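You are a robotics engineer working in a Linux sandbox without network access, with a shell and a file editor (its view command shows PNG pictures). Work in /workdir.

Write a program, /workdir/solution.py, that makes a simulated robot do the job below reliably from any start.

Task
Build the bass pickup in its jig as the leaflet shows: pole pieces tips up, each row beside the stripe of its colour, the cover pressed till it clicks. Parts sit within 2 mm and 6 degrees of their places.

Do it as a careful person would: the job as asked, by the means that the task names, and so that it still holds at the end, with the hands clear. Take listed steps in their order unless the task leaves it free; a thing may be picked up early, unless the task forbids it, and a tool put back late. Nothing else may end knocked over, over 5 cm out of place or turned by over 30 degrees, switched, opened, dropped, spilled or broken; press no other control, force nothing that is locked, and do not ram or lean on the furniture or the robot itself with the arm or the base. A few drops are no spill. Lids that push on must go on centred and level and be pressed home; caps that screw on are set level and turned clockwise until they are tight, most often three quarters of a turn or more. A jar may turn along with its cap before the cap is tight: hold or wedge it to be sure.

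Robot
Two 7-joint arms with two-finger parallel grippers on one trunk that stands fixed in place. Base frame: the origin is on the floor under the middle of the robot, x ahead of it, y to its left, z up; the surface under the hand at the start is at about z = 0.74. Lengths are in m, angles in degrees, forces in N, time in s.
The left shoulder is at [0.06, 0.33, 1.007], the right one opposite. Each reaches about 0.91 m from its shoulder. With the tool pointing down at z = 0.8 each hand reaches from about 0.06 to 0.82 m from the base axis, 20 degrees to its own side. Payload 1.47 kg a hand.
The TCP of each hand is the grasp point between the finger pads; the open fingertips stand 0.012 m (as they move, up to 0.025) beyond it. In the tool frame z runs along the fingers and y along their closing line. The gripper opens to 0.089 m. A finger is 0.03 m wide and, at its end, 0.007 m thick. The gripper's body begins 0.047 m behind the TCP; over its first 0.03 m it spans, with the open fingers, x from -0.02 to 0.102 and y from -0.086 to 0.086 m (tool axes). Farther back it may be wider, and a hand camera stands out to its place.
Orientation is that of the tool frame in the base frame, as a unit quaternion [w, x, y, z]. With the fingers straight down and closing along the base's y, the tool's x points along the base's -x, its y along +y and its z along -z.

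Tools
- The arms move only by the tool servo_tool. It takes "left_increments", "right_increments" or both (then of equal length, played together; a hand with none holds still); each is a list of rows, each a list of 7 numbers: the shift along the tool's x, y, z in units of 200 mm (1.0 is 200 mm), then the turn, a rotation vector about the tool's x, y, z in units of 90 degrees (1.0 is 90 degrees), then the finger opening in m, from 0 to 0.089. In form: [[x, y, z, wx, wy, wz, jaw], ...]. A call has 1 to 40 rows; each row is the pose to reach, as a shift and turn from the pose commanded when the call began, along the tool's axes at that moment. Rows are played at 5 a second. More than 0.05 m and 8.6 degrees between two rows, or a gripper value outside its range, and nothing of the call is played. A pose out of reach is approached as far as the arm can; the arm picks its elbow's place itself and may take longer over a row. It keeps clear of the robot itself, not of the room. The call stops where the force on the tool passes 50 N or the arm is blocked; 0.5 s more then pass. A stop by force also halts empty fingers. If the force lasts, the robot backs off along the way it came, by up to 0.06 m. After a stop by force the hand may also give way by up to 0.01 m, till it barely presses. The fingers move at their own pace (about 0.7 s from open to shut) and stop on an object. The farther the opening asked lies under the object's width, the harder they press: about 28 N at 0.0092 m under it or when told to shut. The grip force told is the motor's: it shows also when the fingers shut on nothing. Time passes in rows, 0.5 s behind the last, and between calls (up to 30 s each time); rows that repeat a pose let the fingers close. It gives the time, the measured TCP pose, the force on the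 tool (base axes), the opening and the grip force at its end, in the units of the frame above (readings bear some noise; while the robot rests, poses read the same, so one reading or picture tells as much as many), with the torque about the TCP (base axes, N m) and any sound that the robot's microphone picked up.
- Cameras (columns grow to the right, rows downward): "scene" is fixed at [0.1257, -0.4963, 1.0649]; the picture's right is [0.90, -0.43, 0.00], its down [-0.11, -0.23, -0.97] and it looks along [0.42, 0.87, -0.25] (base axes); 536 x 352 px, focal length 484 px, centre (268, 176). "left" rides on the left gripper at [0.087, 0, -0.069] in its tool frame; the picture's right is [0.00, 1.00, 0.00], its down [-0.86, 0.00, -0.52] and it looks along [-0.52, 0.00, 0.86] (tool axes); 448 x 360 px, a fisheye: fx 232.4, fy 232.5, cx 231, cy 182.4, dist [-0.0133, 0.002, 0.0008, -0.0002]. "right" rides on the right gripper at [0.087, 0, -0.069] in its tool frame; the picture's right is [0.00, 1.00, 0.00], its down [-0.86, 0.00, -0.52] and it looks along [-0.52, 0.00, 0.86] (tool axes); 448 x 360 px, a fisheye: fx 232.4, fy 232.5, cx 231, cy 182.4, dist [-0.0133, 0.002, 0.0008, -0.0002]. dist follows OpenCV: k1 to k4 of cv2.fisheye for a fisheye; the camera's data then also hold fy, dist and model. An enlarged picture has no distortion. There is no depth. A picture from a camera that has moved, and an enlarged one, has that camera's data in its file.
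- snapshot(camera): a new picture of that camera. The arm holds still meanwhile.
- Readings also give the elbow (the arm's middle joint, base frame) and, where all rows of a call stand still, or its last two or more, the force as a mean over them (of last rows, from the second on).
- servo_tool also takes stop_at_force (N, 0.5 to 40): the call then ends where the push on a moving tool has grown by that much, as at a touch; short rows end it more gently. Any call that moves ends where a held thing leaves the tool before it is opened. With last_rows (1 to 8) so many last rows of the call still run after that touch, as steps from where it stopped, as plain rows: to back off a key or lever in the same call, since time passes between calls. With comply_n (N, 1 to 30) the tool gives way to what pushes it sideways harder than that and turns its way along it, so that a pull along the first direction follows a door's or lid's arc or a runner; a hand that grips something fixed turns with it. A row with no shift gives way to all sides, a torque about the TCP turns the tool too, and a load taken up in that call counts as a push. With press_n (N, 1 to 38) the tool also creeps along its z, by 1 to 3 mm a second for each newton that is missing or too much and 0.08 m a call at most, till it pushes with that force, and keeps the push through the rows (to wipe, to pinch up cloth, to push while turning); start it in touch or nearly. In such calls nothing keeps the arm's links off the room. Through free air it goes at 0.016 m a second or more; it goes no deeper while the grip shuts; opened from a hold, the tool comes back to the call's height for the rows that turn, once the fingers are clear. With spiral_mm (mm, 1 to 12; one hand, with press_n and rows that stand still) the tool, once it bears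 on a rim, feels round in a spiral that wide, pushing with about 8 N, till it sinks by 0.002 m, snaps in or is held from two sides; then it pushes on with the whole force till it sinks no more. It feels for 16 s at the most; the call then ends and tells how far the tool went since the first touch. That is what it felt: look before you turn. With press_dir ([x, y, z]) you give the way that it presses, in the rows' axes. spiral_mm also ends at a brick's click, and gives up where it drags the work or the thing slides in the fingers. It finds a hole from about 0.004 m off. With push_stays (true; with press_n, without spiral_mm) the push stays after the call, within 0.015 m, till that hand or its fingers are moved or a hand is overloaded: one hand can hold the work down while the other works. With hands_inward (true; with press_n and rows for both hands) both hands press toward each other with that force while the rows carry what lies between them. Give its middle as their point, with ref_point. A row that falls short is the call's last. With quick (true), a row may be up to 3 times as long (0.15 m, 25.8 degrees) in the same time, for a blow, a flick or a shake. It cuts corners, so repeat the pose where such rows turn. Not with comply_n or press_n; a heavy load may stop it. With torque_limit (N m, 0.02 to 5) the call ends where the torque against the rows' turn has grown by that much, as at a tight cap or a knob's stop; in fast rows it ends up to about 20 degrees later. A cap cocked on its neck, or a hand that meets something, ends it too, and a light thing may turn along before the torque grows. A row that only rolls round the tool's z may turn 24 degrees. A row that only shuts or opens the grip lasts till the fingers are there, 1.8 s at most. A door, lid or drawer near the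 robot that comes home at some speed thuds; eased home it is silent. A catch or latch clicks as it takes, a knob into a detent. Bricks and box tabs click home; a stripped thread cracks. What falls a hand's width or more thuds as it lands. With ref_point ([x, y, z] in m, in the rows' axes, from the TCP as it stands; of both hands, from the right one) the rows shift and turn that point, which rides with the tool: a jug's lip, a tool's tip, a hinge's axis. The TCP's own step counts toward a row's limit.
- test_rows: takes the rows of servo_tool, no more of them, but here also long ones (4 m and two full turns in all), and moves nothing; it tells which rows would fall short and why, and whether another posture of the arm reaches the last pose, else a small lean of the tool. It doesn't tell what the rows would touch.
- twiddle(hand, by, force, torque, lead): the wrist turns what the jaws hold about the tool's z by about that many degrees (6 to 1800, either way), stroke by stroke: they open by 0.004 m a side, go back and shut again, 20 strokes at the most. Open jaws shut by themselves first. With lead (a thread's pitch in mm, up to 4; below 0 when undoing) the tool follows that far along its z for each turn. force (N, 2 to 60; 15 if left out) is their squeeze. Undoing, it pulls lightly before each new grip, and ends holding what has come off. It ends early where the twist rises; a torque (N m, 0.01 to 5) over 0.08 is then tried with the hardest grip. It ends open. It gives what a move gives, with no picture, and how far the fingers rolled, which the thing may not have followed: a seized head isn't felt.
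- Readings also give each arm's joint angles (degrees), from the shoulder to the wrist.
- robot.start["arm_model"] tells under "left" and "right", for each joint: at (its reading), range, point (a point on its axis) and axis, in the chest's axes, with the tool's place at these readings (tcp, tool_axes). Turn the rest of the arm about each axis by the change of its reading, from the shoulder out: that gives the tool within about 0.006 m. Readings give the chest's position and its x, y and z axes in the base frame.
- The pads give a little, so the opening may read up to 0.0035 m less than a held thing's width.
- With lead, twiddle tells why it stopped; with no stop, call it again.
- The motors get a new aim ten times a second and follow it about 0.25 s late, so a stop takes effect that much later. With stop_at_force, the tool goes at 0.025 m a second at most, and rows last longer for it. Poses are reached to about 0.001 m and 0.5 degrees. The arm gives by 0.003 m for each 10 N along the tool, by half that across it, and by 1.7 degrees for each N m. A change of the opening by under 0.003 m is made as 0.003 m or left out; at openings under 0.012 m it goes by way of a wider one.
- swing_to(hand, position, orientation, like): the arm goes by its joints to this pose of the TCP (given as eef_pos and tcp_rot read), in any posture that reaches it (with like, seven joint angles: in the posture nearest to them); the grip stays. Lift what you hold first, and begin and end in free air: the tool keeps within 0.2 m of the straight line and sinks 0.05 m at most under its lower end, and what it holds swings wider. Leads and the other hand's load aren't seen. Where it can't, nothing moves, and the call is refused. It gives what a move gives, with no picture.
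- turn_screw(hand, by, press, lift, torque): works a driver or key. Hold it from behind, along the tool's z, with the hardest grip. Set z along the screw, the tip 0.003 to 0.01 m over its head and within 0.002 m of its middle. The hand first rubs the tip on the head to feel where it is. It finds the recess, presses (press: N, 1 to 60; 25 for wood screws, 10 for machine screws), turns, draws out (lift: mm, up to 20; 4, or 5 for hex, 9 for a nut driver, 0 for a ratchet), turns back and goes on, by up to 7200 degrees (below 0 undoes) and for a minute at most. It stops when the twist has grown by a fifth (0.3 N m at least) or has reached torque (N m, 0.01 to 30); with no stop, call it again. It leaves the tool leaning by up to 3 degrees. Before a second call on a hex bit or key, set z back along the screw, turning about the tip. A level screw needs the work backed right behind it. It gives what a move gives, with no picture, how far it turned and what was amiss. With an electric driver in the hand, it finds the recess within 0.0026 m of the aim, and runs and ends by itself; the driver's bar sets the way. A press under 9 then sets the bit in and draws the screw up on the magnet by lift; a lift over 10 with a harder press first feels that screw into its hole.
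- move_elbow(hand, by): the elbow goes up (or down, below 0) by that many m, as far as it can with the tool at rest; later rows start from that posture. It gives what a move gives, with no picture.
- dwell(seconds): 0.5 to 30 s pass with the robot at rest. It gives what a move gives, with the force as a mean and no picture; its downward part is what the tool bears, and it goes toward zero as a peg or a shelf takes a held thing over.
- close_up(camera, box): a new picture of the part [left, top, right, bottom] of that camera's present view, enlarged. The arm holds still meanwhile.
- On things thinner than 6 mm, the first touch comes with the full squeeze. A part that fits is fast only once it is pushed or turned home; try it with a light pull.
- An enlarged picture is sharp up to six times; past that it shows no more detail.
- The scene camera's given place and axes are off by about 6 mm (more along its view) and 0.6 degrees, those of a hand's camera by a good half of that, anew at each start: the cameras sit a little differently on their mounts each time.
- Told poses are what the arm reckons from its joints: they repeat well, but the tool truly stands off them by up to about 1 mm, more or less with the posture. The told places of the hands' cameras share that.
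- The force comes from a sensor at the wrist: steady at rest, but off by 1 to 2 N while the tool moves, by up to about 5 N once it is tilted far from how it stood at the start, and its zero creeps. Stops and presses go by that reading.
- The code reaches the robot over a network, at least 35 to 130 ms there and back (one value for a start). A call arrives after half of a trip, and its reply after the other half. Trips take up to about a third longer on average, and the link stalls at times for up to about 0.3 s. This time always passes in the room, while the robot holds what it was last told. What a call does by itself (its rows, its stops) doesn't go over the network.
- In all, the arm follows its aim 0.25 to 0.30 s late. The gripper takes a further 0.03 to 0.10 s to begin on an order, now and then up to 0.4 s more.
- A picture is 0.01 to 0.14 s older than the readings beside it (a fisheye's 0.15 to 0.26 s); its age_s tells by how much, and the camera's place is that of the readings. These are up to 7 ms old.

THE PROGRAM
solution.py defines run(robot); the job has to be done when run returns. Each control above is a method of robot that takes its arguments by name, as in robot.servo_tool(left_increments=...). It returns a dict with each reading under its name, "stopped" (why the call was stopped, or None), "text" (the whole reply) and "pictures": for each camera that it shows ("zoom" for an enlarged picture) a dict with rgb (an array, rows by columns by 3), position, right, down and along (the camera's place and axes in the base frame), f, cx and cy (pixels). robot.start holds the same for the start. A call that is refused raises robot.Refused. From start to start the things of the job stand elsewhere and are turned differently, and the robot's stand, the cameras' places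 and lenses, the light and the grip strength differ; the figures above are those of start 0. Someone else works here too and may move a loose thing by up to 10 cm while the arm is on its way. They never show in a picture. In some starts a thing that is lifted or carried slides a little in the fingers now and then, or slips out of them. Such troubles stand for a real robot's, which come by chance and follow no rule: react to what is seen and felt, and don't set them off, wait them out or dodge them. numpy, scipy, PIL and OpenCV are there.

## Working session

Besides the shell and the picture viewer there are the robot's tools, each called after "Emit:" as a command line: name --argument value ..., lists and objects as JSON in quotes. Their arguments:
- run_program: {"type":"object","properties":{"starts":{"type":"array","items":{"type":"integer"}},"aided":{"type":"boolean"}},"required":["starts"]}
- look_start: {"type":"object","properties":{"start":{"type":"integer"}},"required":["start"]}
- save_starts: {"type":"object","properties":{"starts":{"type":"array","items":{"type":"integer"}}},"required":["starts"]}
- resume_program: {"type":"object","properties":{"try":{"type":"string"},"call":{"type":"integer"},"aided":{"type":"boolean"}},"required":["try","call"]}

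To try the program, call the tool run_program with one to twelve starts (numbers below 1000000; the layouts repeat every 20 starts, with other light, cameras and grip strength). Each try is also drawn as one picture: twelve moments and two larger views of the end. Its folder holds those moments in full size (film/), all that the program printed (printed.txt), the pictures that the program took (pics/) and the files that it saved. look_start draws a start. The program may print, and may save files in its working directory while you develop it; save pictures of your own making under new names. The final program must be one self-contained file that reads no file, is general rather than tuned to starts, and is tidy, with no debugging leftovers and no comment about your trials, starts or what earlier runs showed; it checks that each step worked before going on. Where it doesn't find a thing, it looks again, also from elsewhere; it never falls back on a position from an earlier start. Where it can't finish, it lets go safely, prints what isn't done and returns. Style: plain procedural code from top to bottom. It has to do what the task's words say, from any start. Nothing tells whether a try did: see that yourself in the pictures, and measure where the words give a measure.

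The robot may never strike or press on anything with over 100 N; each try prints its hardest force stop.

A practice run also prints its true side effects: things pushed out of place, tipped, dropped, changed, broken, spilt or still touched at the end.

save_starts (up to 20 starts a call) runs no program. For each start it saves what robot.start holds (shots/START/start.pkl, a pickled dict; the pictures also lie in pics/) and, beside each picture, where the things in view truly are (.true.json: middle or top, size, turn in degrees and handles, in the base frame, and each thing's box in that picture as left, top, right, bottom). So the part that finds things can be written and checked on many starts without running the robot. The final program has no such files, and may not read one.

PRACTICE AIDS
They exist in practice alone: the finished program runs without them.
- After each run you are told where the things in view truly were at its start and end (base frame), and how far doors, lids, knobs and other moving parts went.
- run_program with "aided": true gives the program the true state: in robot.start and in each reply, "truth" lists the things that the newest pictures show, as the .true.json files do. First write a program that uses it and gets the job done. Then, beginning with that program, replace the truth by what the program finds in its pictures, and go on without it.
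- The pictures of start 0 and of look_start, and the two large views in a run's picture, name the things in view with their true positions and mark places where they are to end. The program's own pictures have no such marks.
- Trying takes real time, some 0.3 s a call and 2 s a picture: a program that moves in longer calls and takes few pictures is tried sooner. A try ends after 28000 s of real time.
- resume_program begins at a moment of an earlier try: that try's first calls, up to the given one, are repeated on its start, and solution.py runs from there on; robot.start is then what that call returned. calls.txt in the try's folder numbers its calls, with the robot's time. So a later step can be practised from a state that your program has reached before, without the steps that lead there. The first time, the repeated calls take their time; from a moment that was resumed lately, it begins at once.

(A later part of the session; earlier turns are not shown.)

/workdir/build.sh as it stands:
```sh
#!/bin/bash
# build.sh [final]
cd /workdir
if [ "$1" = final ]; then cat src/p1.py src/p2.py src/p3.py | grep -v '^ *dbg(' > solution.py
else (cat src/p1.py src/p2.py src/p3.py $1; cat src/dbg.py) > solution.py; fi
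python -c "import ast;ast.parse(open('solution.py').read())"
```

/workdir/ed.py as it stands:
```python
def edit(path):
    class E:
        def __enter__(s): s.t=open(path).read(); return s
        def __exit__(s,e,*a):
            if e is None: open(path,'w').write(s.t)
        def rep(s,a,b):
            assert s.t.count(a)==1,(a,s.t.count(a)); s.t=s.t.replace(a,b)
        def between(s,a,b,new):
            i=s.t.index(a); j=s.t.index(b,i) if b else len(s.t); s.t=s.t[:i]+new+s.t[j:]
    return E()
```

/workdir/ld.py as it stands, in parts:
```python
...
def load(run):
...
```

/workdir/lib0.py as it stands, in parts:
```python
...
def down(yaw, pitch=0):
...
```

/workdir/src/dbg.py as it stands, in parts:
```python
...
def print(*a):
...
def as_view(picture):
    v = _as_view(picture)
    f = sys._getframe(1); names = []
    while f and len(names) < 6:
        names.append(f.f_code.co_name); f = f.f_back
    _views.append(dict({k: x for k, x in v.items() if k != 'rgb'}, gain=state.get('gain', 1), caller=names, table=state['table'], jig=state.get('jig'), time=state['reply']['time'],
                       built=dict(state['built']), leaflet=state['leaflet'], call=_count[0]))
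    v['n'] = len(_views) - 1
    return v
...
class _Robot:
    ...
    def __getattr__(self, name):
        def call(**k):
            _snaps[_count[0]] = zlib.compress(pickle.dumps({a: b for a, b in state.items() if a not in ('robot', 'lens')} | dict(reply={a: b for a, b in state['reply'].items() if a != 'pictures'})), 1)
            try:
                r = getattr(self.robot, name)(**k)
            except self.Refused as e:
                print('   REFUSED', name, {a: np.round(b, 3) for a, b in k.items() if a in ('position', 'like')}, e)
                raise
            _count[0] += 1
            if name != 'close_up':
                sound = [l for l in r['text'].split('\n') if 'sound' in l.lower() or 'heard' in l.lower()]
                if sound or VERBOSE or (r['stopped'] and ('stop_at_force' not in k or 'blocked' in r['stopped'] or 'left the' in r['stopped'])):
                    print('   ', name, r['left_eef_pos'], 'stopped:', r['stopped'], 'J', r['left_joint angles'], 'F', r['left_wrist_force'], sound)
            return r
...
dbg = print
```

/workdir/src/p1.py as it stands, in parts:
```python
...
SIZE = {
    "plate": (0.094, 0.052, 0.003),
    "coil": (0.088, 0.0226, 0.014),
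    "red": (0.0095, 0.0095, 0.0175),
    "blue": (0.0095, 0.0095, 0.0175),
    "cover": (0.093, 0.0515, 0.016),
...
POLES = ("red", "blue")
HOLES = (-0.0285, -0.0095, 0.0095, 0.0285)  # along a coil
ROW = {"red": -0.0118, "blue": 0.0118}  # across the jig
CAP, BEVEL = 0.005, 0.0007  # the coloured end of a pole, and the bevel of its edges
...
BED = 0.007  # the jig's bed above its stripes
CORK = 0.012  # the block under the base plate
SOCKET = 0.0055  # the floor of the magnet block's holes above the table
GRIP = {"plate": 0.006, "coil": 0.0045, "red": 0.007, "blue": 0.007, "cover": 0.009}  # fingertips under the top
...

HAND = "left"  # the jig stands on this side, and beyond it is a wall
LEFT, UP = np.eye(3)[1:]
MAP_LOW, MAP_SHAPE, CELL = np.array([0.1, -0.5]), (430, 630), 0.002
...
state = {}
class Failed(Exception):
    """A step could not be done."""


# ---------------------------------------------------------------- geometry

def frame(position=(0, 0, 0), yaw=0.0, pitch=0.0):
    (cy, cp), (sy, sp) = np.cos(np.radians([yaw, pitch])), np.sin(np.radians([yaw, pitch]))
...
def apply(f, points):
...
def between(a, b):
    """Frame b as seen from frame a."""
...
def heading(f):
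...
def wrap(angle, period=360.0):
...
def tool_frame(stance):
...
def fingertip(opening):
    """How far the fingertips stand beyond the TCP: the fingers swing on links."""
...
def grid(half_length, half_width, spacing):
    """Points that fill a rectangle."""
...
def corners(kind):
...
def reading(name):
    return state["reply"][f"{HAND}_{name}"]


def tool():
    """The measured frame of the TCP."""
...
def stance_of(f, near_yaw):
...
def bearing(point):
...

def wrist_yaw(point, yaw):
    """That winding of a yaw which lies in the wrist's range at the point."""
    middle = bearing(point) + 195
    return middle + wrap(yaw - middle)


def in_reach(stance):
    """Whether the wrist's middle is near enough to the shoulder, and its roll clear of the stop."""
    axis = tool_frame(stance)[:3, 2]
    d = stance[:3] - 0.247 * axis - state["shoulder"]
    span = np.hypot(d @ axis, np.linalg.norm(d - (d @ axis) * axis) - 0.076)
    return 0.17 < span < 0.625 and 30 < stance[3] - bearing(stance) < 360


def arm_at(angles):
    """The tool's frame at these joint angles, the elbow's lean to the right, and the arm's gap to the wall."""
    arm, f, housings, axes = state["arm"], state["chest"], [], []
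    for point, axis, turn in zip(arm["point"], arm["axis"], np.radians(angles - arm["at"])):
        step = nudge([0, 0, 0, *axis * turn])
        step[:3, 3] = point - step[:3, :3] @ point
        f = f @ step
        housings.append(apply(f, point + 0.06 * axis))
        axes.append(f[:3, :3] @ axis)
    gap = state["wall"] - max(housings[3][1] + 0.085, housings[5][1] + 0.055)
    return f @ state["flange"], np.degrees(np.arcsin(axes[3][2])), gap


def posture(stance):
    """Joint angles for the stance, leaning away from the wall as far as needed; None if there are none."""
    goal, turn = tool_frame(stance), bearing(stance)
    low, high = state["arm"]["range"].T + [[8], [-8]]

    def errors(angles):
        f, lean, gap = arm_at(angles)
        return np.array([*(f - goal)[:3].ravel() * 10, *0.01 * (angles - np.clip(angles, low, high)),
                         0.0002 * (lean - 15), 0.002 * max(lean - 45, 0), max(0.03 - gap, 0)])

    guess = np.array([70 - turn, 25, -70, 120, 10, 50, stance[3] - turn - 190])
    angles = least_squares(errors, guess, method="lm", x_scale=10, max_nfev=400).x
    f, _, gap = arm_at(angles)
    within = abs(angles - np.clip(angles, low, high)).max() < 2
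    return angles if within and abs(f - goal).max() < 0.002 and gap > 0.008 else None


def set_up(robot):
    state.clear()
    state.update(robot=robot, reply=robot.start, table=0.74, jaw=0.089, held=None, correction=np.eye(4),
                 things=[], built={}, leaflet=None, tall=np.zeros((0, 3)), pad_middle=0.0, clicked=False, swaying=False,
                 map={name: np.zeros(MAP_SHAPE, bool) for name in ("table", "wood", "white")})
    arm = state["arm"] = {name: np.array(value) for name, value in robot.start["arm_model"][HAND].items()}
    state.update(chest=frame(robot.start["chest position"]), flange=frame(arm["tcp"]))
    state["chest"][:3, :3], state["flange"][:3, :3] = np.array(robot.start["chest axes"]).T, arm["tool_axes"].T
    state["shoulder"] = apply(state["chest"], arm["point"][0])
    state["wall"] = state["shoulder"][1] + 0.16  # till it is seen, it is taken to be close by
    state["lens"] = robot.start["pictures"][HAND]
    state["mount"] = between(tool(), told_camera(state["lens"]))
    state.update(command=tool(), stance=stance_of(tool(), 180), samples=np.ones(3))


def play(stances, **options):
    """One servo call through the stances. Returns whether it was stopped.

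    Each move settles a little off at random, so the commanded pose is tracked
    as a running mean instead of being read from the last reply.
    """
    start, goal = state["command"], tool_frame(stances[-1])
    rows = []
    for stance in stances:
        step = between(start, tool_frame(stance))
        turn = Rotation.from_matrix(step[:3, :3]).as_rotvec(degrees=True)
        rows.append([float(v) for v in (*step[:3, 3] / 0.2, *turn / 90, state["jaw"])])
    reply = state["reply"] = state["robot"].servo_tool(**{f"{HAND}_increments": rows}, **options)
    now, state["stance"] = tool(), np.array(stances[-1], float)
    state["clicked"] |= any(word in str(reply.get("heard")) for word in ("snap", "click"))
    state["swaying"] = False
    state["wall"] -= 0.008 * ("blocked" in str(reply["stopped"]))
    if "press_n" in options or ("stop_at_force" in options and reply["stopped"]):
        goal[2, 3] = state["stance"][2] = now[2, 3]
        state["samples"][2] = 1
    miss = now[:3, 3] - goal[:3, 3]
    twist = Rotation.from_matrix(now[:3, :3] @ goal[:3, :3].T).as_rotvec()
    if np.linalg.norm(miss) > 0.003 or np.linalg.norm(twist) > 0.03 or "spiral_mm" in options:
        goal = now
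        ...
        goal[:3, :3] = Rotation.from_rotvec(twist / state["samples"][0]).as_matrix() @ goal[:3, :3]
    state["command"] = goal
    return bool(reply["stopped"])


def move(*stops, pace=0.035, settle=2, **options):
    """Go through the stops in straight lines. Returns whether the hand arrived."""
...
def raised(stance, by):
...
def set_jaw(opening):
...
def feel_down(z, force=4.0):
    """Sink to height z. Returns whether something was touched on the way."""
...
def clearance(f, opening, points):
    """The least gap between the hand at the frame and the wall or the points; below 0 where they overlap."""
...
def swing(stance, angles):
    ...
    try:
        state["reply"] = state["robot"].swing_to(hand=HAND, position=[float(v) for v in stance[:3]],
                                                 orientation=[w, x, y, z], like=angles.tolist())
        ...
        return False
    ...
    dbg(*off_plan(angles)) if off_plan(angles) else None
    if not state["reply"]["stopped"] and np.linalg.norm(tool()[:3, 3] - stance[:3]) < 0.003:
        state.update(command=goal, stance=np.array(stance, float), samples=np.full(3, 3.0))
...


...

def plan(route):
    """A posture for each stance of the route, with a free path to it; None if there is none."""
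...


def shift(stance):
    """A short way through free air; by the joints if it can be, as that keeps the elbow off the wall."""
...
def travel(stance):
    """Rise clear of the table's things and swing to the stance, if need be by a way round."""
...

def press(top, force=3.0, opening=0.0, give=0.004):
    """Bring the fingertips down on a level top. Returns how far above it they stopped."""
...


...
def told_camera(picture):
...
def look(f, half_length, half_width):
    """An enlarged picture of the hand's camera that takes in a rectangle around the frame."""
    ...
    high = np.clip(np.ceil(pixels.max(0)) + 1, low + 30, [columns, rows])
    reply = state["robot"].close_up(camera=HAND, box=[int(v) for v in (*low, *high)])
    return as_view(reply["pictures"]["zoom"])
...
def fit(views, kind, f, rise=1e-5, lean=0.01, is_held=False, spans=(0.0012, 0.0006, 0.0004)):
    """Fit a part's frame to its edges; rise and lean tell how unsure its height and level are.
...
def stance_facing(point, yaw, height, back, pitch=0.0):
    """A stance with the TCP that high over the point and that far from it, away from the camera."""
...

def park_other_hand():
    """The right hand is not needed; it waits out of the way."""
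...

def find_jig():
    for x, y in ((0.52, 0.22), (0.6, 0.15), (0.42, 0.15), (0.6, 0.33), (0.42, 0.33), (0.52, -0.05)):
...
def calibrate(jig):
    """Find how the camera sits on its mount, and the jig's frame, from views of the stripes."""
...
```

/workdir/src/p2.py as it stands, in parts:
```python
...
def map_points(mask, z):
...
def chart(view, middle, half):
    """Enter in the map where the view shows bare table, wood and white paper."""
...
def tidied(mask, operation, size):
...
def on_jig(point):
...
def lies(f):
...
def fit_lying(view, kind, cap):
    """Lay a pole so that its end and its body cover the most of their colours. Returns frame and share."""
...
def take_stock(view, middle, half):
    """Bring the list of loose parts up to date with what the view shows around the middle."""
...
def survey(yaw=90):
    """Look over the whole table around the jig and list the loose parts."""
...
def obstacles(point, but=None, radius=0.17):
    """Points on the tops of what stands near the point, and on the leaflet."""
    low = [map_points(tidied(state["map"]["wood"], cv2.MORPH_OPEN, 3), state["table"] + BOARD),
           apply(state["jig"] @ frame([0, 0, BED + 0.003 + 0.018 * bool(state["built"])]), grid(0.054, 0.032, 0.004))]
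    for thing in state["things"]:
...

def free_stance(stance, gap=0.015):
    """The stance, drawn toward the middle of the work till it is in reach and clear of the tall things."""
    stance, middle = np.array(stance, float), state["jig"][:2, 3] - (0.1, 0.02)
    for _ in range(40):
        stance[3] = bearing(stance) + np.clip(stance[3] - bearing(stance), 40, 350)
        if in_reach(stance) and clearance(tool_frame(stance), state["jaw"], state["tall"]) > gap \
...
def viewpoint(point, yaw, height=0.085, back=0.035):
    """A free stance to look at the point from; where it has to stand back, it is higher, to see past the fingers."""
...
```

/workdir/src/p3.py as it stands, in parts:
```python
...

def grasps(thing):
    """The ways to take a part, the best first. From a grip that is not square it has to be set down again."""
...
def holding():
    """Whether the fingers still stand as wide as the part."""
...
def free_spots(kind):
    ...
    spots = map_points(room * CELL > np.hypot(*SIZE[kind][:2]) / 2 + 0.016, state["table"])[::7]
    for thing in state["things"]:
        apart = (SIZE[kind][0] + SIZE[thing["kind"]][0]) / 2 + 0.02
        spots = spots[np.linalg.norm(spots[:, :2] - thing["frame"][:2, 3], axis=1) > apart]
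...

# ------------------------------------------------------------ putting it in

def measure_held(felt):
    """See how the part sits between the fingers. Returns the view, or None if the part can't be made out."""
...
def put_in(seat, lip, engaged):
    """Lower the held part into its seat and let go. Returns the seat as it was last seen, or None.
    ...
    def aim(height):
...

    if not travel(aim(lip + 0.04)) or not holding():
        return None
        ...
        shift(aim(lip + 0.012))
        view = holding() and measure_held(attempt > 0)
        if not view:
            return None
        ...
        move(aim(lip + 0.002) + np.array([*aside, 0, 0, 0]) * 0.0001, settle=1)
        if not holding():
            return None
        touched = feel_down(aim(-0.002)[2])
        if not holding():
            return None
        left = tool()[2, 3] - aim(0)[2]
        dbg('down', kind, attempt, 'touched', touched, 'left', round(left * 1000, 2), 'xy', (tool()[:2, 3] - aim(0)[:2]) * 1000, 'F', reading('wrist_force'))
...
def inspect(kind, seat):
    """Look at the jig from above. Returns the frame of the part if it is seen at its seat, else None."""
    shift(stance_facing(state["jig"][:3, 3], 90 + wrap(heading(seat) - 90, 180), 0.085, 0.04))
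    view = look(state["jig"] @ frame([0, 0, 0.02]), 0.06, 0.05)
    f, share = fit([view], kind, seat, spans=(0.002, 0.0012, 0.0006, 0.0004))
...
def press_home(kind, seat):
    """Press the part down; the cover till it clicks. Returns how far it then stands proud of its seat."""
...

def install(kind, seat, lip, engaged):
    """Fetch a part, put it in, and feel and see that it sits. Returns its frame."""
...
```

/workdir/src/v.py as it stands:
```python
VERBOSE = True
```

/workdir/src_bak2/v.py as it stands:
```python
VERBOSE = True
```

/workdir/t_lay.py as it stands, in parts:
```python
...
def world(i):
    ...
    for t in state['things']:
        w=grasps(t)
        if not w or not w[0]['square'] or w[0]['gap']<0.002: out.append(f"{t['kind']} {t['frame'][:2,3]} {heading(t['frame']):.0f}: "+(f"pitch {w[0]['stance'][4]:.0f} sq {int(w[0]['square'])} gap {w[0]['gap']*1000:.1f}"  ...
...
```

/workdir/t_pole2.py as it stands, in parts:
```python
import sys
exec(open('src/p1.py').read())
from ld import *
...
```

```bash
cd /workdir && cat > e1.py <<'EOF'
from ed import edit
with edit('src/p1.py') as e:
    e.rep('''HAND = "left"  # the jig stands on this side, and beyond it is a wall
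''','''SIDE = {"left": 1, "right": -1}  # the left hand does the work: the jig is on its side, and beyond it is a wall
''')
    e.rep('''    """A step could not be done."""
''','''    """A step could not be done."""


class Dropped(Exception):
    """The part is not between the fingers any more."""
''')
    e.rep('''f"{HAND}_{name}"''','''f"{state['hand']}_{name}"''')
    e.between('def wrist_yaw(','def in_reach(','''def wrist_roll(stance):
    """How far the hand is turned against the arm; the two arms mirror each other."""
    return SIDE[state["hand"]] * (stance[3] - bearing(stance))


def yaw_of_roll(point, roll):
    return bearing(point) + SIDE[state["hand"]] * roll


def wrist_yaw(point, yaw):
    """That winding of a yaw which lies in the wrist's range at the point."""
    middle = yaw_of_roll(point, 195)
    return middle + wrap(yaw - middle)


''')
    e.rep('30 < stance[3] - bearing(stance) < 360','30 < wrist_roll(stance) < 360')
    e.rep("the elbow's lean to the right,","the elbow's lean inward,")
    e.rep('np.degrees(np.arcsin(axes[3][2])), gap','np.degrees(np.arcsin(SIDE[state["hand"]] * axes[3][2])), gap')
    e.rep('goal, turn = tool_frame(stance), bearing(stance)','goal, turn = tool_frame(stance), SIDE[state["hand"]] * bearing(stance)')
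    e.rep('stance[3] - turn - 190','wrist_roll(stance) - 190')
    e.between('def set_up(','def play(','''def use(hand):
    """From now on the motions are this hand's."""
    arm = {name: np.array(value) for name, value in state["robot"].start["arm_model"][hand].items()}
    state.update(hand=hand, arm=arm, flange=frame(arm["tcp"]), shoulder=apply(state["chest"], arm["point"][0]))
    state["flange"][:3, :3] = arm["tool_axes"].T
    state.update(command=tool(), stance=stance_of(tool(), yaw_of_roll(tool()[:3, 3], 195)), samples=np.ones(3),
                 jaw=min(reading("opening"), 0.089))


def set_up(robot):
    state.clear()
    state.update(robot=robot, reply=robot.start, chest=frame(robot.start["chest position"]), table=0.74,
                 held=None, pad_middle=0.0, clicked=False, swaying=False, correction=np.eye(4),
                 things=[], built=[], leaflet=None, tall=np.zeros((0, 3)), lens=robot.start["pictures"]["left"],
                 map={name: np.zeros(MAP_SHAPE, bool) for name in ("table", "wood", "white")})
    state["chest"][:3, :3] = np.array(robot.start["chest axes"]).T
    use("left")
    state["wall"] = state["shoulder"][1] + 0.16  # till it is seen, it is taken to be close by
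    state["mount"] = between(tool(), told_camera(state["lens"]))


def check_grip():
    if state["held"] and abs(reading("opening") - state["width"] + 0.001) > 0.004:
        dbg('LOST', state['held'][0], reading('opening'), tool()[:3, 3])
        raise Dropped


''')
    e.rep('''**{f"{HAND}_increments": rows}''','''**{f"{state['hand']}_increments": rows}''')
    e.rep('''    if "press_n" in options or ("stop_at_force" in options and reply["stopped"]):''','''    if options and reply["stopped"]:''')
    e.rep(''' or "spiral_mm" in options:''',''':''')
    e.rep('''    state["command"] = goal
    return''','''    state["command"] = goal
    check_grip()
    return''')
    e.rep('''swing_to(hand=HAND, position''','''swing_to(hand=state["hand"], position''')
    e.between('''    if not state["reply"]["stopped"] and np''','def plan(','''    stopped = str(state["reply"]["stopped"] or "")
    arrived = not stopped and np.linalg.norm(tool()[:3, 3] - stance[:3]) < 0.003
    if arrived:
        state.update(command=goal, stance=np.array(stance, float), samples=np.full(3, 3.0))
    else:
        state.update(command=tool(), stance=stance_of(tool(), stance[3]), samples=np.ones(3))
    check_grip()
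    if "blocked" in stopped or "force" in stopped:
        state["wall"] -= 0.008
        move(state["stance"] + (-0.02, -0.03, 0.02, 0, 0), settle=0)
    return arrived


def hub(stance):
    """A stance in the free air before the shoulder, with the wrist rolled as at the given one."""
    place = state["shoulder"] + (0.37, -0.15 * SIDE[state["hand"]], 0)
    return np.array([*place[:2], max(stance[2], state["table"] + 0.12),
                     yaw_of_roll(place, np.clip(wrist_roll(stance), 45, 340)), 0])


''')
    e.rep('''def press(top,''','''def rest():
    """Take the hand out of the other's way."""
    place = np.array([*state["shoulder"][:2] + (0.3, -0.03), state["table"] + 0.32])
    if not travel(np.array([*place, yaw_of_roll(place, np.clip(wrist_roll(state["stance"]), 45, 340)), 0])):
        raise Failed(f"the {state['hand']} arm could not be moved out of the way")


def press(top,''')
    e.rep('close_up(camera=HAND,','close_up(camera="left",')
    e.between('def park_other_hand','def find_jig','')
with edit('src/p2.py') as e:
    e.rep('''[0, 0, BED + 0.003 + 0.018 * bool(state["built"])]''','''[0, 0, BED + 0.002]''')
    e.rep('''    for thing in state["things"]:
        if thing is not but:''','''    for thing in state["things"] + state["built"]:
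        if thing is not but:''')
    e.rep('''        stance[3] = bearing(stance) + np.clip(stance[3] - bearing(stance), 40, 350)''','''        stance[3] = yaw_of_roll(stance, np.clip(wrist_roll(stance), 40, 350))''')
    e.rep('''    stance, middle = np.array(stance, float), state["jig"][:2, 3] - (0.1, 0.02)
''','''    stance, middle = np.array(stance, float), handy_place() - (0.06, 0.02)
''')
    e.rep('''def free_stance(''','''def handy_place():
    """Where the hand in use works best, within the left one's reach."""
    return state["jig"][:2, 3] - (0.04, 0 if state["hand"] == "left" else 0.17)


def free_stance(''')
with edit('src/p3.py') as e:
    e.between('def grasps(','# ------------------------------------------------------------ putting','''def best_grasp(thing):
    """The best way to take a part, or None. From a grip that is not square it has to be set down again."""
    kind, f = thing["kind"], thing["frame"]
    along = f[:3, 0]
    if lies(f):
        along, turns, offsets, pitches = -f[:3, 2], (0, 180), (-0.008, 0.009, 0.0255), (0,)
    elif kind in POLES:
        turns, offsets, pitches = range(0, 360, 15), (0,), (0, 15, -15, 30)
    else:
        turns, pitches = (0, 180), (0, 12, -12, 24, -24)
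        offsets = (0, 0.01, -0.01, 0.022, -0.022, 0.032, -0.032)
    points, ways = obstacles(f[:3, 3], thing), []
    for turn, offset, pitch, gap in product(turns, offsets, pitches, (0.004, 0.002)):
        tip = f[:3, 3] + offset * along
        tip[2] = max(tip[2] - GRIP[kind], state["table"] + 0.001 + 0.016 * abs(np.sin(np.radians(pitch))))
        stance = np.array([*tip, wrist_yaw(tip, np.degrees(np.arctan2(along[1], along[0])) + turn), pitch])
        stance[:3] -= tool_frame(stance)[:3, 2] * fingertip(SIZE[kind][1])
        square = pitch == 0 and (turn == 0 and offset < 0 if lies(f) else abs(offset) < 0.011)
        cost = (0.003 * (not square) + 0.00004 * abs(pitch) + 0.02 * abs(offset) + 0.3 * (0.004 - gap)
                + 0.000002 * abs(wrist_roll(stance) - 100))
        if in_reach(raised(stance, 0.04)) and (lies(f) or tip[2] < f[2, 3] - 0.0015):
            ways.append(dict(stance=stance, width=SIZE[kind][1], opening=SIZE[kind][1] + 2 * gap,
                             square=square, cost=cost))
    best = None
    for way in sorted(ways, key=lambda way: way["cost"]):
        if best and best["merit"] > 0.005 - way["cost"]:
            break
        way["gap"] = clearance(tool_frame(way["stance"]), way["opening"], points)
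        way["merit"] = min(way["gap"], 0.005) - way["cost"]
        if way["gap"] > -0.001 and not (best and best["merit"] > way["merit"]) and posture(way["stance"]) is not None:
            best = way
    return best


def forget(thing):
    state["things"] = [other for other in state["things"] if other is not thing]


def let_go(rise=0.025):
    state["held"] = None
    set_jaw(max(reading("opening") + 0.007, 0.0155))
    move(raised(state["stance"], rise), settle=0)


def sight(thing, yaw):
    """Look at a part from above. Returns it as it is now, or None if it is gone, and the view."""
    kind, place = thing["kind"], thing["frame"][:3, 3]
    if not travel(viewpoint(place, yaw)):
        return None, None
    half = 0.06 if kind in POLES else 0.085
    view = look(frame(place), half, half)
    chart(view, place, half)
    near = [(np.linalg.norm(other["frame"][:2, 3] - place[:2]), other)
            for other in take_stock(view, place, half) if other["kind"] == kind]
    forget(thing)
    distance, thing = min(near, key=lambda pair: pair[0], default=(1, None))
    dbg('first look', kind, place, 'moved', round(distance, 4), thing and (thing['frame'][:3, 3], round(thing['share'], 2), lies(thing['frame'])))
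    return thing if distance < 0.03 else None, view


def look_closely(thing, first):
    """The part's frame from a second view just over it; None if it isn't there."""
    kind, f = thing["kind"], thing["frame"]
    second = look(f, *(np.array(SIZE[kind][:2]) / 2 + 0.014))
    if lies(f):
        share = fit_lying(second, kind, apply(f, [0, 0, -CAP / 2]))[1]
    else:
        f = fit([first, second], kind, f, rise=0.004, spans=(0.003, 0.0015, 0.0008))[0]
        dbg('stereo height', (f[2, 3] - state['table'] - SIZE[kind][2]) * 1000)
        stand = f[2, 3] - state["table"] - SIZE[kind][2]
        usual = min((0, SOCKET if kind in POLES else CORK), key=lambda level: abs(level - stand))
        if abs(usual - stand) < 0.002:
            line = f[:3, 3] - second["camera"][:3, 3]
            f[:3, 3] += 0.7 * (usual - stand) * line / line[2]
        f, share = fit([second], kind, f, spans=(0.001, 0.0005))
    dbg('second look', (f[:3, 3] - thing['frame'][:3, 3]) * 1000, 'height', (f[2, 3] - state['table']) * 1000, 'share', round(share, 2))
    return f if share > 0.4 else None


def take(thing, way, view=None):
    """Grip the part and lift it; after a first view, look again on the way down. Returns whether it is held."""
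    kind, f, stance, over = thing["kind"], thing["frame"], way["stance"], state["stance"]
    dbg('way', way)
    set_jaw(way["opening"])
    if view is None or abs(stance[3] - over[3]) > 45:
        over = viewpoint(f[:3, 3], stance[3])
        if not travel(over):
            return False
    rise = max(f[2, 3] + 0.012, state["table"] + 0.03) + fingertip(way["opening"]) - stance[2]
    if not shift(raised(stance, rise)):
        return False
    if view is not None:
        f = look_closely(thing, view)
    if f is not None:
        stance = stance_of(f @ between(thing["frame"], tool_frame(stance)), stance[3])
        thing["frame"] = f
        move(raised(stance, rise - 0.006), settle=0)
        near_table = stance[2] - fingertip(way["width"]) < state["table"] + 0.002
        feel_down(stance[2] - 0.003 * near_table, 3)
        if tool()[2, 3] < stance[2] + 0.0012:
            grip = between(tool_frame(state["stance"]), f if lies(f) else frame(f[:3, 3], stance[3]))
            grip[1, 3] = state["pad_middle"]
            state.update(held=(kind, grip), width=way["width"])
            forget(thing)
            set_jaw(way["width"] - 0.01)
            dbg('gripped', reading('opening'), reading('finger_force'), 'dz', (tool()[2, 3] - stance[2]) * 1000)
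        move(raised(stance, rise + 0.003), settle=0)
    shift(over)
    return state["held"] is not None


def free_spots(kind):
    """Places on the bare table with room for the part and the fingers, the handiest first."""
    room = cv2.distanceTransform(tidied(state["map"]["table"], cv2.MORPH_CLOSE, 2).astype(np.uint8), cv2.DIST_L2, 5)
    spots = map_points(room * CELL > np.hypot(*SIZE[kind][:2]) / 2 + 0.016, state["table"])[::7]
    for thing in state["things"]:
        apart = (SIZE[kind][0] + SIZE[thing["kind"]][0]) / 2 + 0.02
        spots = spots[np.linalg.norm(spots[:, :2] - thing["frame"][:2, 3], axis=1) > apart]
    spots = spots[np.argsort(np.linalg.norm(spots[:, :2] - handy_place(), axis=1))]
    while len(spots):
        yield spots[0]
        spots = spots[np.linalg.norm(spots - spots[0], axis=1) > 0.02]


def set_aside(stand_up=False):
    """Set the held part down on a free spot; a lying pole can be tipped onto its foot on the way."""
    kind, grip = state["held"]
    pitch = 70 if stand_up else stance_of(np.linalg.inv(grip), 0)[4] if abs(grip[2, 2]) > 0.7 else 0
    width, height = state["width"], SIZE[kind][2]
    body = apply(tool_frame([0, 0, 0, 0, pitch]) @ grip, corners(kind))
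    tips = apply(tool_frame([0, 0, 0, 0, pitch]), grid(0.016, 0, 0.02) + (0, 0, fingertip(width)))
    foot = np.array([*body[:, :2].mean(0), min(body[:, 2].min(), tips[:, 2].min())])
    for spot, roll in product(free_spots(kind), (180, 150, 210) if stand_up else (110, 180, 60, 240)):
        yaw = yaw_of_roll(spot, roll)
        stance = np.array([*spot - apply(frame(yaw=yaw), foot), yaw, pitch])
        again = np.array([*spot + (0, 0, 0.06), yaw, 0])
        if not (in_reach(stance) and in_reach(again)) or clearance(tool_frame(again), 0.06, state["tall"]) < 0.03 \\
                or clearance(tool_frame(stance), width + 0.008, obstacles(spot, radius=0.25)) < 0.006 \\
                or posture(stance) is None or not travel(raised(stance, 0.08)):
            continue
        shift(raised(stance, 0.015))
        feel_down(stance[2] - 0.006, 3)
        dbg('set aside', kind, spot, stance, 'dz', (tool()[2, 3] - stance[2]) * 1000)
        if tool()[2, 3] < stance[2] + 0.005:
            let_go()
            state["things"].append(dict(kind=kind, frame=frame(spot + (0, 0, height), yaw)))
            return
    raise Failed(f"no free spot was found for the {kind} part")


def hand_over(thing):
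    """The right hand brings a part that the left one can't take to where it can."""
    rest()
    use("right")
    try:
        way = best_grasp(thing)
        if way and take(thing, way):
            set_aside()
        else:
            forget(thing)
    finally:
        state["held"] = None
        set_jaw(0.06)
        rest()
        use("left")


def fetch(kind):
    """End with a part of that kind held squarely in the left hand."""
    searches = [90, 130, 50]
    for _ in range(12):
        choices = [(best_grasp(thing), thing) for thing in state["things"] if thing["kind"] == kind]
        if not choices:
            if not searches:
                break
            survey(searches.pop(0))
            continue
        way, thing = max(choices, key=lambda choice: (choice[0]["merit"] if choice[0] else -1)
                         - 0.005 * lies(choice[1]["frame"]))
        set_jaw(way["opening"] if way else 0.03)
        thing, view = sight(thing, way["stance"][3] if way else 90)
        if thing is None:
            continue
        way = best_grasp(thing)
        if way is None:
            hand_over(thing)
        elif take(thing, way, view):
            if way["square"] and not lies(thing["frame"]):
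                return
            set_aside(stand_up=way["square"])
    raise Failed(f"no {kind} part could be found and taken")


''')
    e.rep('''    if not travel(aim(lip + 0.04)) or not holding():''','''    if not travel(aim(lip + 0.04)):''')
    e.rep('''        view = holding() and measure_held(attempt > 0)
        if not view:''','''        view = measure_held(attempt > 0)
        if view is None:''')
    e.rep('''        if not holding():
            return None
        touched = feel_down(aim(-0.002)[2])
        if not holding():
            return None
''','''        touched = feel_down(aim(-0.002)[2])
''')
    e.between('def install(',None,'''def after_drop(kind, seat):
    """Lift the empty hand and look where the part went. Returns its seat if it fell into that, else None."""
    place, state["held"] = tool()[:3, 3], None
    for _ in range(3):
        if move(raised(state["stance"], 0.012), settle=0):
            break
    set_jaw(0.03)
    if on_jig(place) and inspect(kind, seat) is not None:
        return seat
    place[2] = state["table"]
    for yaw in (90, 180):
        if travel(viewpoint(place, yaw, 0.13, 0.03)):
            found = take_stock(look(frame(place), 0.11, 0.11), place, 0.11)
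            dbg('after drop', [(t['kind'], t['frame'][:3, 3], round(t['share'], 2), lies(t['frame'])) for t in found])
    return None


def install(kind, seat, lip, engaged):
    """Fetch a part, put it in, and feel and see that it sits. Returns its frame."""
    for _ in range(6):
        try:
            fetch(kind)
            place = put_in(seat, lip, engaged)
            if place is None:
                set_aside()
        except Dropped:
            place = after_drop(kind, seat)
        if place is not None:
            proud = press_home(kind, place)
            dbg(kind, 'felt', round(proud * 1000, 2))
            place = inspect(kind, place @ frame([0, 0, proud]))
            if place is not None and abs(proud) < 0.0015:
                state["built"].append(dict(kind=kind, frame=place))
                return place
            raise Failed(f"the {kind} part does not sit in its place")
    raise Failed(f"the {kind} part would not go in")


def build():
    plate = install("plate", state["jig"] @ frame([0, 0, BED + SIZE["plate"][2]]), 0.002, 0.0015)
    plate = plate @ frame(yaw=180 * (abs(heading(between(state["jig"], plate))) > 90))
    coils = {colour: install("coil", plate @ frame([0, ROW[colour], SIZE["coil"][2]]), 0.008, 0.006)
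             for colour in POLES}
    for colour, u in product(POLES, HOLES):
        install(colour, coils[colour] @ frame([-u, 0, SIZE[colour][2] - SIZE["coil"][2]]), 0.014, 0.009)
    install("cover", plate @ frame([0, 0, SIZE["cover"][2]]), 0.014, 0.003)
    dbg('DONE')


def run(robot):
    set_up(robot)
    try:
        use("right")
        rest()
        use("left")
        calibrate(find_jig())
        survey()
        dbg('things', '; '.join(f"{t['kind']} {t['frame'][:3, 3]} {t['share']:.2f}{' LIES' * int(lies(t['frame']))}" for t in state['things']))
        build()
    except Failed as reason:
        print(f"Not done: {reason}.")
    state["held"] = None
    rest()
''')
    e.rep('''    shift(stance_facing(state["jig"][:3, 3], 90 + wrap(heading(seat) - 90, 180), 0.085, 0.04))
''','''    above = stance_facing(state["jig"][:3, 3], 90 + wrap(heading(seat) - 90, 180), 0.085, 0.04)
    shift(above)
''')
with edit('src/dbg.py') as e:
    e.rep("built=dict(state['built'])","built=list(state['built']), things=[dict(t) for t in state['things']]")
    e.rep("r['left_eef_pos'], 'stopped:', r['stopped'], 'J', r['left_joint angles'], 'F', r['left_wrist_force'], sound)","r[state['hand'] + '_eef_pos'], 'stopped:', r['stopped'], 'J', r[state['hand'] + '_joint angles'], 'F', r[state['hand'] + '_wrist_force'], sound)")
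EOF
python e1.py; grep -n "HAND\|holding" src/p*.py; sed -i 's/w=grasps(t)/w=best_grasp(t); w=[w] if w else []/' t_lay.py; cat > t_x.py <<'EOF'
exec(open('t_lay.py').read().split("if __name__")[0])
import time
for i in range(20):
    s=world(i); use('right'); place = np.array([*state["shoulder"][:2] + (0.3, -0.03), state["table"] + 0.32])
    st=np.array([*place, yaw_of_roll(place, np.clip(wrist_roll(state["stance"]), 45, 340)), 0]); t=time.time(); p=plan([st])
    print(i,state['stance'],reading('joint angles'),p and p[0].round(),round(time.time()-t,2))
S=pickle.load(open('runs/023_start5/state.pkl','rb')); s=world(5); state.update(tall=S['tall'],map=S['map']); use('right')
t=dict(kind='cover',frame=frame([0.698,-0.036,0.7565],80)); state['things']=[t]
w=best_grasp(t); print(w, posture(w['stance']), viewpoint(t['frame'][:3,3],w['stance'][3]))
EOF
python t_x.py | cut -c1-330 | sed -n '1,4p;20,22p'
```

```text
0 [ 0.505 -0.006  1.005  0.115  0.   ] [16.3, 15.4, 22.9, 92.5, -6.2, 73.3, -139.8] [ -40.  -39.   24.  132.   15.   85. -152.] 0.21
1 [ 0.454 -0.089  1.035 -0.     0.115] [26.0, -3.4, 5.2, 109.4, 0.5, 73.9, -148.9] [ -40.  -39.   24.  132.   15.   85. -152.] 0.19
2 [ 0.384 -0.074  1.075  0.     0.   ] [39.1, -12.8, -0.7, 112.7, -0.2, 80.1, -141.6] [ -40.  -39.   24.  132.   15.   85. -152.] 0.19
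3 [ 0.46  -0.046  1.023  0.115  0.115] [-4.3, 3.3, 40.8, 104.7, -2.3, 72.9, -143.0] [ -40.  -39.   24.  132.   15.   85. -152.] 0.2
19 [ 0.528 -0.088  1.009  0.     0.115] [4.6, 10.7, 25.0, 98.1, -4.7, 72.3, -149.4] [ -40.  -39.   24.  132.   15.   85. -152.] 0.21
{'stance': array([   0.696,   -0.046,    0.77 , -100.   ,    0.   ]), 'width': 0.0515, 'opening': 0.0595, 'square': True, 'cost': np.float64(0.0002481088529156654), 'gap': 0.046112882628454276, 'merit': np.float64(0.004751891147084335)} [ 32.904  61.852 -17.068  56.374  16.754  63.854 -62.897] [   0.692   -0.07     0.841 -100.  
```

```bash
cd /workdir && ./build.sh src/v.py
```

```text
(no output)
```

Emit:
run_program --starts '[1,5,16,19]'

```text
start 1: the program ran to its end; ended at 611 s after 505 calls; force stops 0; side effects: none; picture: runs/025_start1/film.png
truly, at the start (base frame, m): brass base plate middle [0.538, 0.349, 0.757], turned -117.0 degrees; pickup coil middle [0.682, 0.183, 0.747], turned -57.0 degrees; pickup coil middle [0.423, 0.189, 0.747], turned -155.0 degrees; red-tipped pole piece middle [0.446, 0.121, 0.749], turned 42.0 degrees; blue-tipped pole piece middle [0.59, 0.024, 0.749], turned 47.0 degrees; blue-tipped pole piece middle [0.452, -0.036, 0.745], turned -92.0 degrees; red-tipped pole piece middle [0.567, -0.016, 0.749], turned 21.0 degrees; blue-tipped pole piece middle [0.603, 0.084, 0.749], turned -84.0 degrees; red-tipped pole piece middle [0.525, 0.028, 0.754], turned -90.0 degrees; red-tipped pole piece middle [0.63, 0.044, 0.749], turned 103.0 degrees; blue-tipped pole piece middle [0.529, -0.099, 0.749], turned 168.0 degrees; eight-hole pickup cover middle [0.656, -0.041, 0.748], turned -72.0 degrees; magnet block middle [0.507, 0.012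, 0.745], turned -90.0 degrees; white power lead middle [0.466, -0.21, 0.742]; white power plug middle [0.577, -0.186, 0.745], turned 90.0 degrees; white power plug middle [0.577, -0.234, 0.745], turned 90.0 degrees
truly, at the end (base frame, m): brass base plate middle [0.578, 0.171, 0.765], turned -90.0 degrees; pickup coil middle [0.567, 0.171, 0.77], turned -90.0 degrees; pickup coil middle [0.59, 0.171, 0.77], turned -90.0 degrees; red-tipped pole piece middle [0.567, 0.199, 0.772], turned 56.0 degrees; blue-tipped pole piece middle [0.591, 0.142, 0.772], turned 58.0 degrees; blue-tipped pole piece middle [0.59, 0.18, 0.772], turned 36.0 degrees; red-tipped pole piece middle [0.567, 0.18, 0.772], turned 12.0 degrees; blue-tipped pole piece middle [0.59, 0.161, 0.772], turned 106.0 degrees; red-tipped pole piece middle [0.567, 0.161, 0.772], turned -56.0 degrees; red-tipped pole piece middle [0.567, 0.142, 0.772], turned 147.0 degrees; blue-tipped pole piece middle [0.59, 0.199, 0.772], turned -176.0 degrees; eight-hole pickup cover middle [0.578, 0.171, 0.771], turned -90.0 degrees; yellow patch lead middle [0.457, -0.32, 0.743]; small cork block middle [0.538, 0.349, 0.746], turned -117.0 degrees; white power lead middle [0.466, -0.21, 0.742]; yellow patch plug middle [0.567, -0.344, 0.747], turned 90.0 degrees

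start 5: the program ran to its end; ended at 603 s after 527 calls; force stops 0; side effects: none; picture: runs/025_start5/film.png
truly, at the start (base frame, m): brass base plate middle [0.664, 0.368, 0.757], turned -86.0 degrees; pickup coil middle [0.486, 0.42, 0.747], turned 136.0 degrees; pickup coil middle [0.478, 0.217, 0.747], turned -8.0 degrees; blue-tipped pole piece middle [0.437, 0.141, 0.749], turned 31.0 degrees; blue-tipped pole piece middle [0.45, -0.027, 0.749], turned -161.0 degrees; red-tipped pole piece middle [0.604, -0.121, 0.749], turned 18.0 degrees; red-tipped pole piece middle [0.632, -0.035, 0.749], turned 166.0 degrees; blue-tipped pole piece middle [0.589, -0.156, 0.749], turned -161.0 degrees; eight-hole pickup cover middle [0.698, -0.036, 0.748], turned 80.0 degrees; magnet block middle [0.548, 0.0, 0.745], turned -90.0 degrees; white power lead middle [0.516, -0.21, 0.742]; yellow patch lead middle [0.506, -0.32, 0.743]; white power plug middle [0.627, -0.186, 0.745], turned 90.0 degrees; white power plug middle [0.627, -0.234, 0.745], turned 90.0 degrees
truly, at the end (base frame, m): brass base plate middle [0.629, 0.171, 0.765], turned -90.0 degrees; pickup coil middle [0.64, 0.17, 0.77], turned 90.0 degrees; pickup coil middle [0.617, 0.171, 0.77], turned -90.0 degrees; red-tipped pole piece middle [0.617, 0.18, 0.772], turned 100.0 degrees; blue-tipped pole piece middle [0.641, 0.199, 0.772], turned 47.0 degrees; blue-tipped pole piece middle [0.641, 0.18, 0.772], turned -125.0 degrees; red-tipped pole piece middle [0.617, 0.142, 0.772], turned 61.0 degrees; red-tipped pole piece middle [0.616, 0.199, 0.772], turned 102.0 degrees; blue-tipped pole piece middle [0.567, 0.198, 0.745], turned -89.0 degrees; eight-hole pickup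 cover middle [0.698, -0.036, 0.748], turned 80.0 degrees; yellow patch lead middle [0.506, -0.32, 0.743]; white power lead middle [0.516, -0.21, 0.742]; yellow patch plug middle [0.617, -0.344, 0.747], turned 90.0 degrees; yellow patch plug middle [0.617, -0.296, 0.747], turned 90.0 degrees; white power plug middle [0.627, -0.405, 0.745], turned 90.0 degrees; white power plug middle [0.627, -0.234, 0.745], turned 90.0 degrees

start 16: the program ran to its end; ended at 515 s after 426 calls; force stops 0; side effects: none; picture: runs/025_start16/film.png
truly, at the start (base frame, m): brass base plate middle [0.462, 0.388, 0.757], turned -107.0 degrees; pickup coil middle [0.25, 0.209, 0.747], turned -91.0 degrees; pickup coil middle [0.276, 0.338, 0.747], turned -3.0 degrees; red-tipped pole piece middle [0.338, 0.128, 0.749], turned 135.0 degrees; blue-tipped pole piece middle [0.526, 0.098, 0.749], turned 42.0 degrees; blue-tipped pole piece middle [0.303, -0.048, 0.749], turned -171.0 degrees; red-tipped pole piece middle [0.412, -0.089, 0.749], turned 163.0 degrees; blue-tipped pole piece middle [0.276, 0.135, 0.749], turned 70.0 degrees; red-tipped pole piece middle [0.366, 0.015, 0.754], turned -90.0 degrees; red-tipped pole piece middle [0.512, 0.129, 0.749], turned -57.0 degrees; blue-tipped pole piece middle [0.442, -0.124, 0.749], turned 13.0 degrees; eight-hole pickup cover middle [0.53, -0.053, 0.748], turned 170.0 degrees; magnet block middle [0.348, 0.0, 0.745], turned -90.0 degrees; white power plug middle [0.427, -0.186, 0.745], turned 90.0 degrees; white power plug middle [0.427, -0.234, 0.745], turned 90.0 degrees; white power lead middle [0.316, -0.21, 0.742]
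truly, at the end (base frame, m): brass base plate middle [0.429, 0.17, 0.765], turned -90.0 degrees; pickup coil middle [0.417, 0.17, 0.77], turned -90.0 degrees; pickup coil middle [0.44, 0.17, 0.77], turned -90.0 degrees; red-tipped pole piece middle [0.417, 0.179, 0.772], turned 169.0 degrees; blue-tipped pole piece middle [0.441, 0.198, 0.772], turned 57.0 degrees; blue-tipped pole piece middle [0.441, 0.141, 0.772], turned 102.0 degrees; red-tipped pole piece middle [0.417, 0.16, 0.772], turned -147.0 degrees; blue-tipped pole piece middle [0.44, 0.18, 0.772], turned 102.0 degrees; red-tipped pole piece middle [0.416, 0.141, 0.772], turned -56.0 degrees; red-tipped pole piece middle [0.417, 0.198, 0.772], turned -38.0 degrees; blue-tipped pole piece middle [0.44, 0.16, 0.772], turned 57.0 degrees; eight-hole pickup cover middle [0.429, 0.17, 0.771], turned 90.0 degrees; yellow patch plug middle [0.417, -0.344, 0.747], turned 90.0 degrees; yellow patch plug middle [0.417, -0.296, 0.747], turned 90.0 degrees; yellow patch lead middle [0.307, -0.32, 0.743]; white power plug middle [0.427, -0.405, 0.745], turned 90.0 degrees

start 19: the program ran to its end; ended at 428 s after 372 calls; force stops 0; side effects: none; picture: runs/025_start19/film.png
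truly, at the start (base frame, m): brass base plate middle [0.482, 0.336, 0.757], turned -105.0 degrees; pickup coil middle [0.551, 0.221, 0.747], turned 108.0 degrees; pickup coil middle [0.374, 0.4, 0.747], turned 75.0 degrees; red-tipped pole piece middle [0.348, 0.181, 0.749], turned -99.0 degrees; blue-tipped pole piece middle [0.447, 0.013, 0.749], turned -98.0 degrees; blue-tipped pole piece middle [0.515, -0.02, 0.749], turned -174.0 degrees; red-tipped pole piece middle [0.476, -0.084, 0.749], turned -112.0 degrees; blue-tipped pole piece middle [0.313, 0.168, 0.749], turned -14.0 degrees; red-tipped pole piece middle [0.285, 0.107, 0.749], turned 86.0 degrees; red-tipped pole piece middle [0.493, 0.074, 0.749], turned 116.0 degrees; blue-tipped pole piece middle [0.339, 0.092, 0.749], turned -176.0 degrees; eight-hole pickup cover middle [0.549, 0.099, 0.748], turned -95.0 degrees; white power plug middle [0.427, -0.186, 0.745], turned 90.0 degrees; white power plug middle [0.427, -0.234, 0.745], turned 90.0 degrees; magnet block middle [0.348, 0.0, 0.745], turned -90.0 degrees; yellow patch plug middle [0.417, -0.296, 0.747], turned 90.0 degrees
truly, at the end (base frame, m): brass base plate middle [0.429, 0.17, 0.765], turned -90.0 degrees; pickup coil middle [0.417, 0.17, 0.77], turned 90.0 degrees; pickup coil middle [0.44, 0.169, 0.77], turned 90.0 degrees; red-tipped pole piece middle [0.417, 0.198, 0.772], turned -79.0 degrees; blue-tipped pole piece middle [0.44, 0.179, 0.772], turned -67.0 degrees; blue-tipped pole piece middle [0.44, 0.16, 0.772], turned -145.0 degrees; red-tipped pole piece middle [0.417, 0.16, 0.772], turned -78.0 degrees; blue-tipped pole piece middle [0.44, 0.141, 0.772], turned 12.0 degrees; red-tipped pole piece middle [0.418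, 0.179, 0.772], turned 124.0 degrees; red-tipped pole piece middle [0.417, 0.141, 0.772], turned 79.0 degrees; blue-tipped pole piece middle [0.44, 0.198, 0.772], turned -145.0 degrees; eight-hole pickup cover middle [0.429, 0.17, 0.771], turned -89.0 degrees; yellow patch plug middle [0.417, -0.344, 0.747], turned 90.0 degrees; yellow patch plug middle [0.417, -0.296, 0.747], turned 90.0 degrees; yellow patch lead middle [0.307, -0.32, 0.743]; white power plug middle [0.427, -0.405, 0.745], turned 90.0 degrees
```

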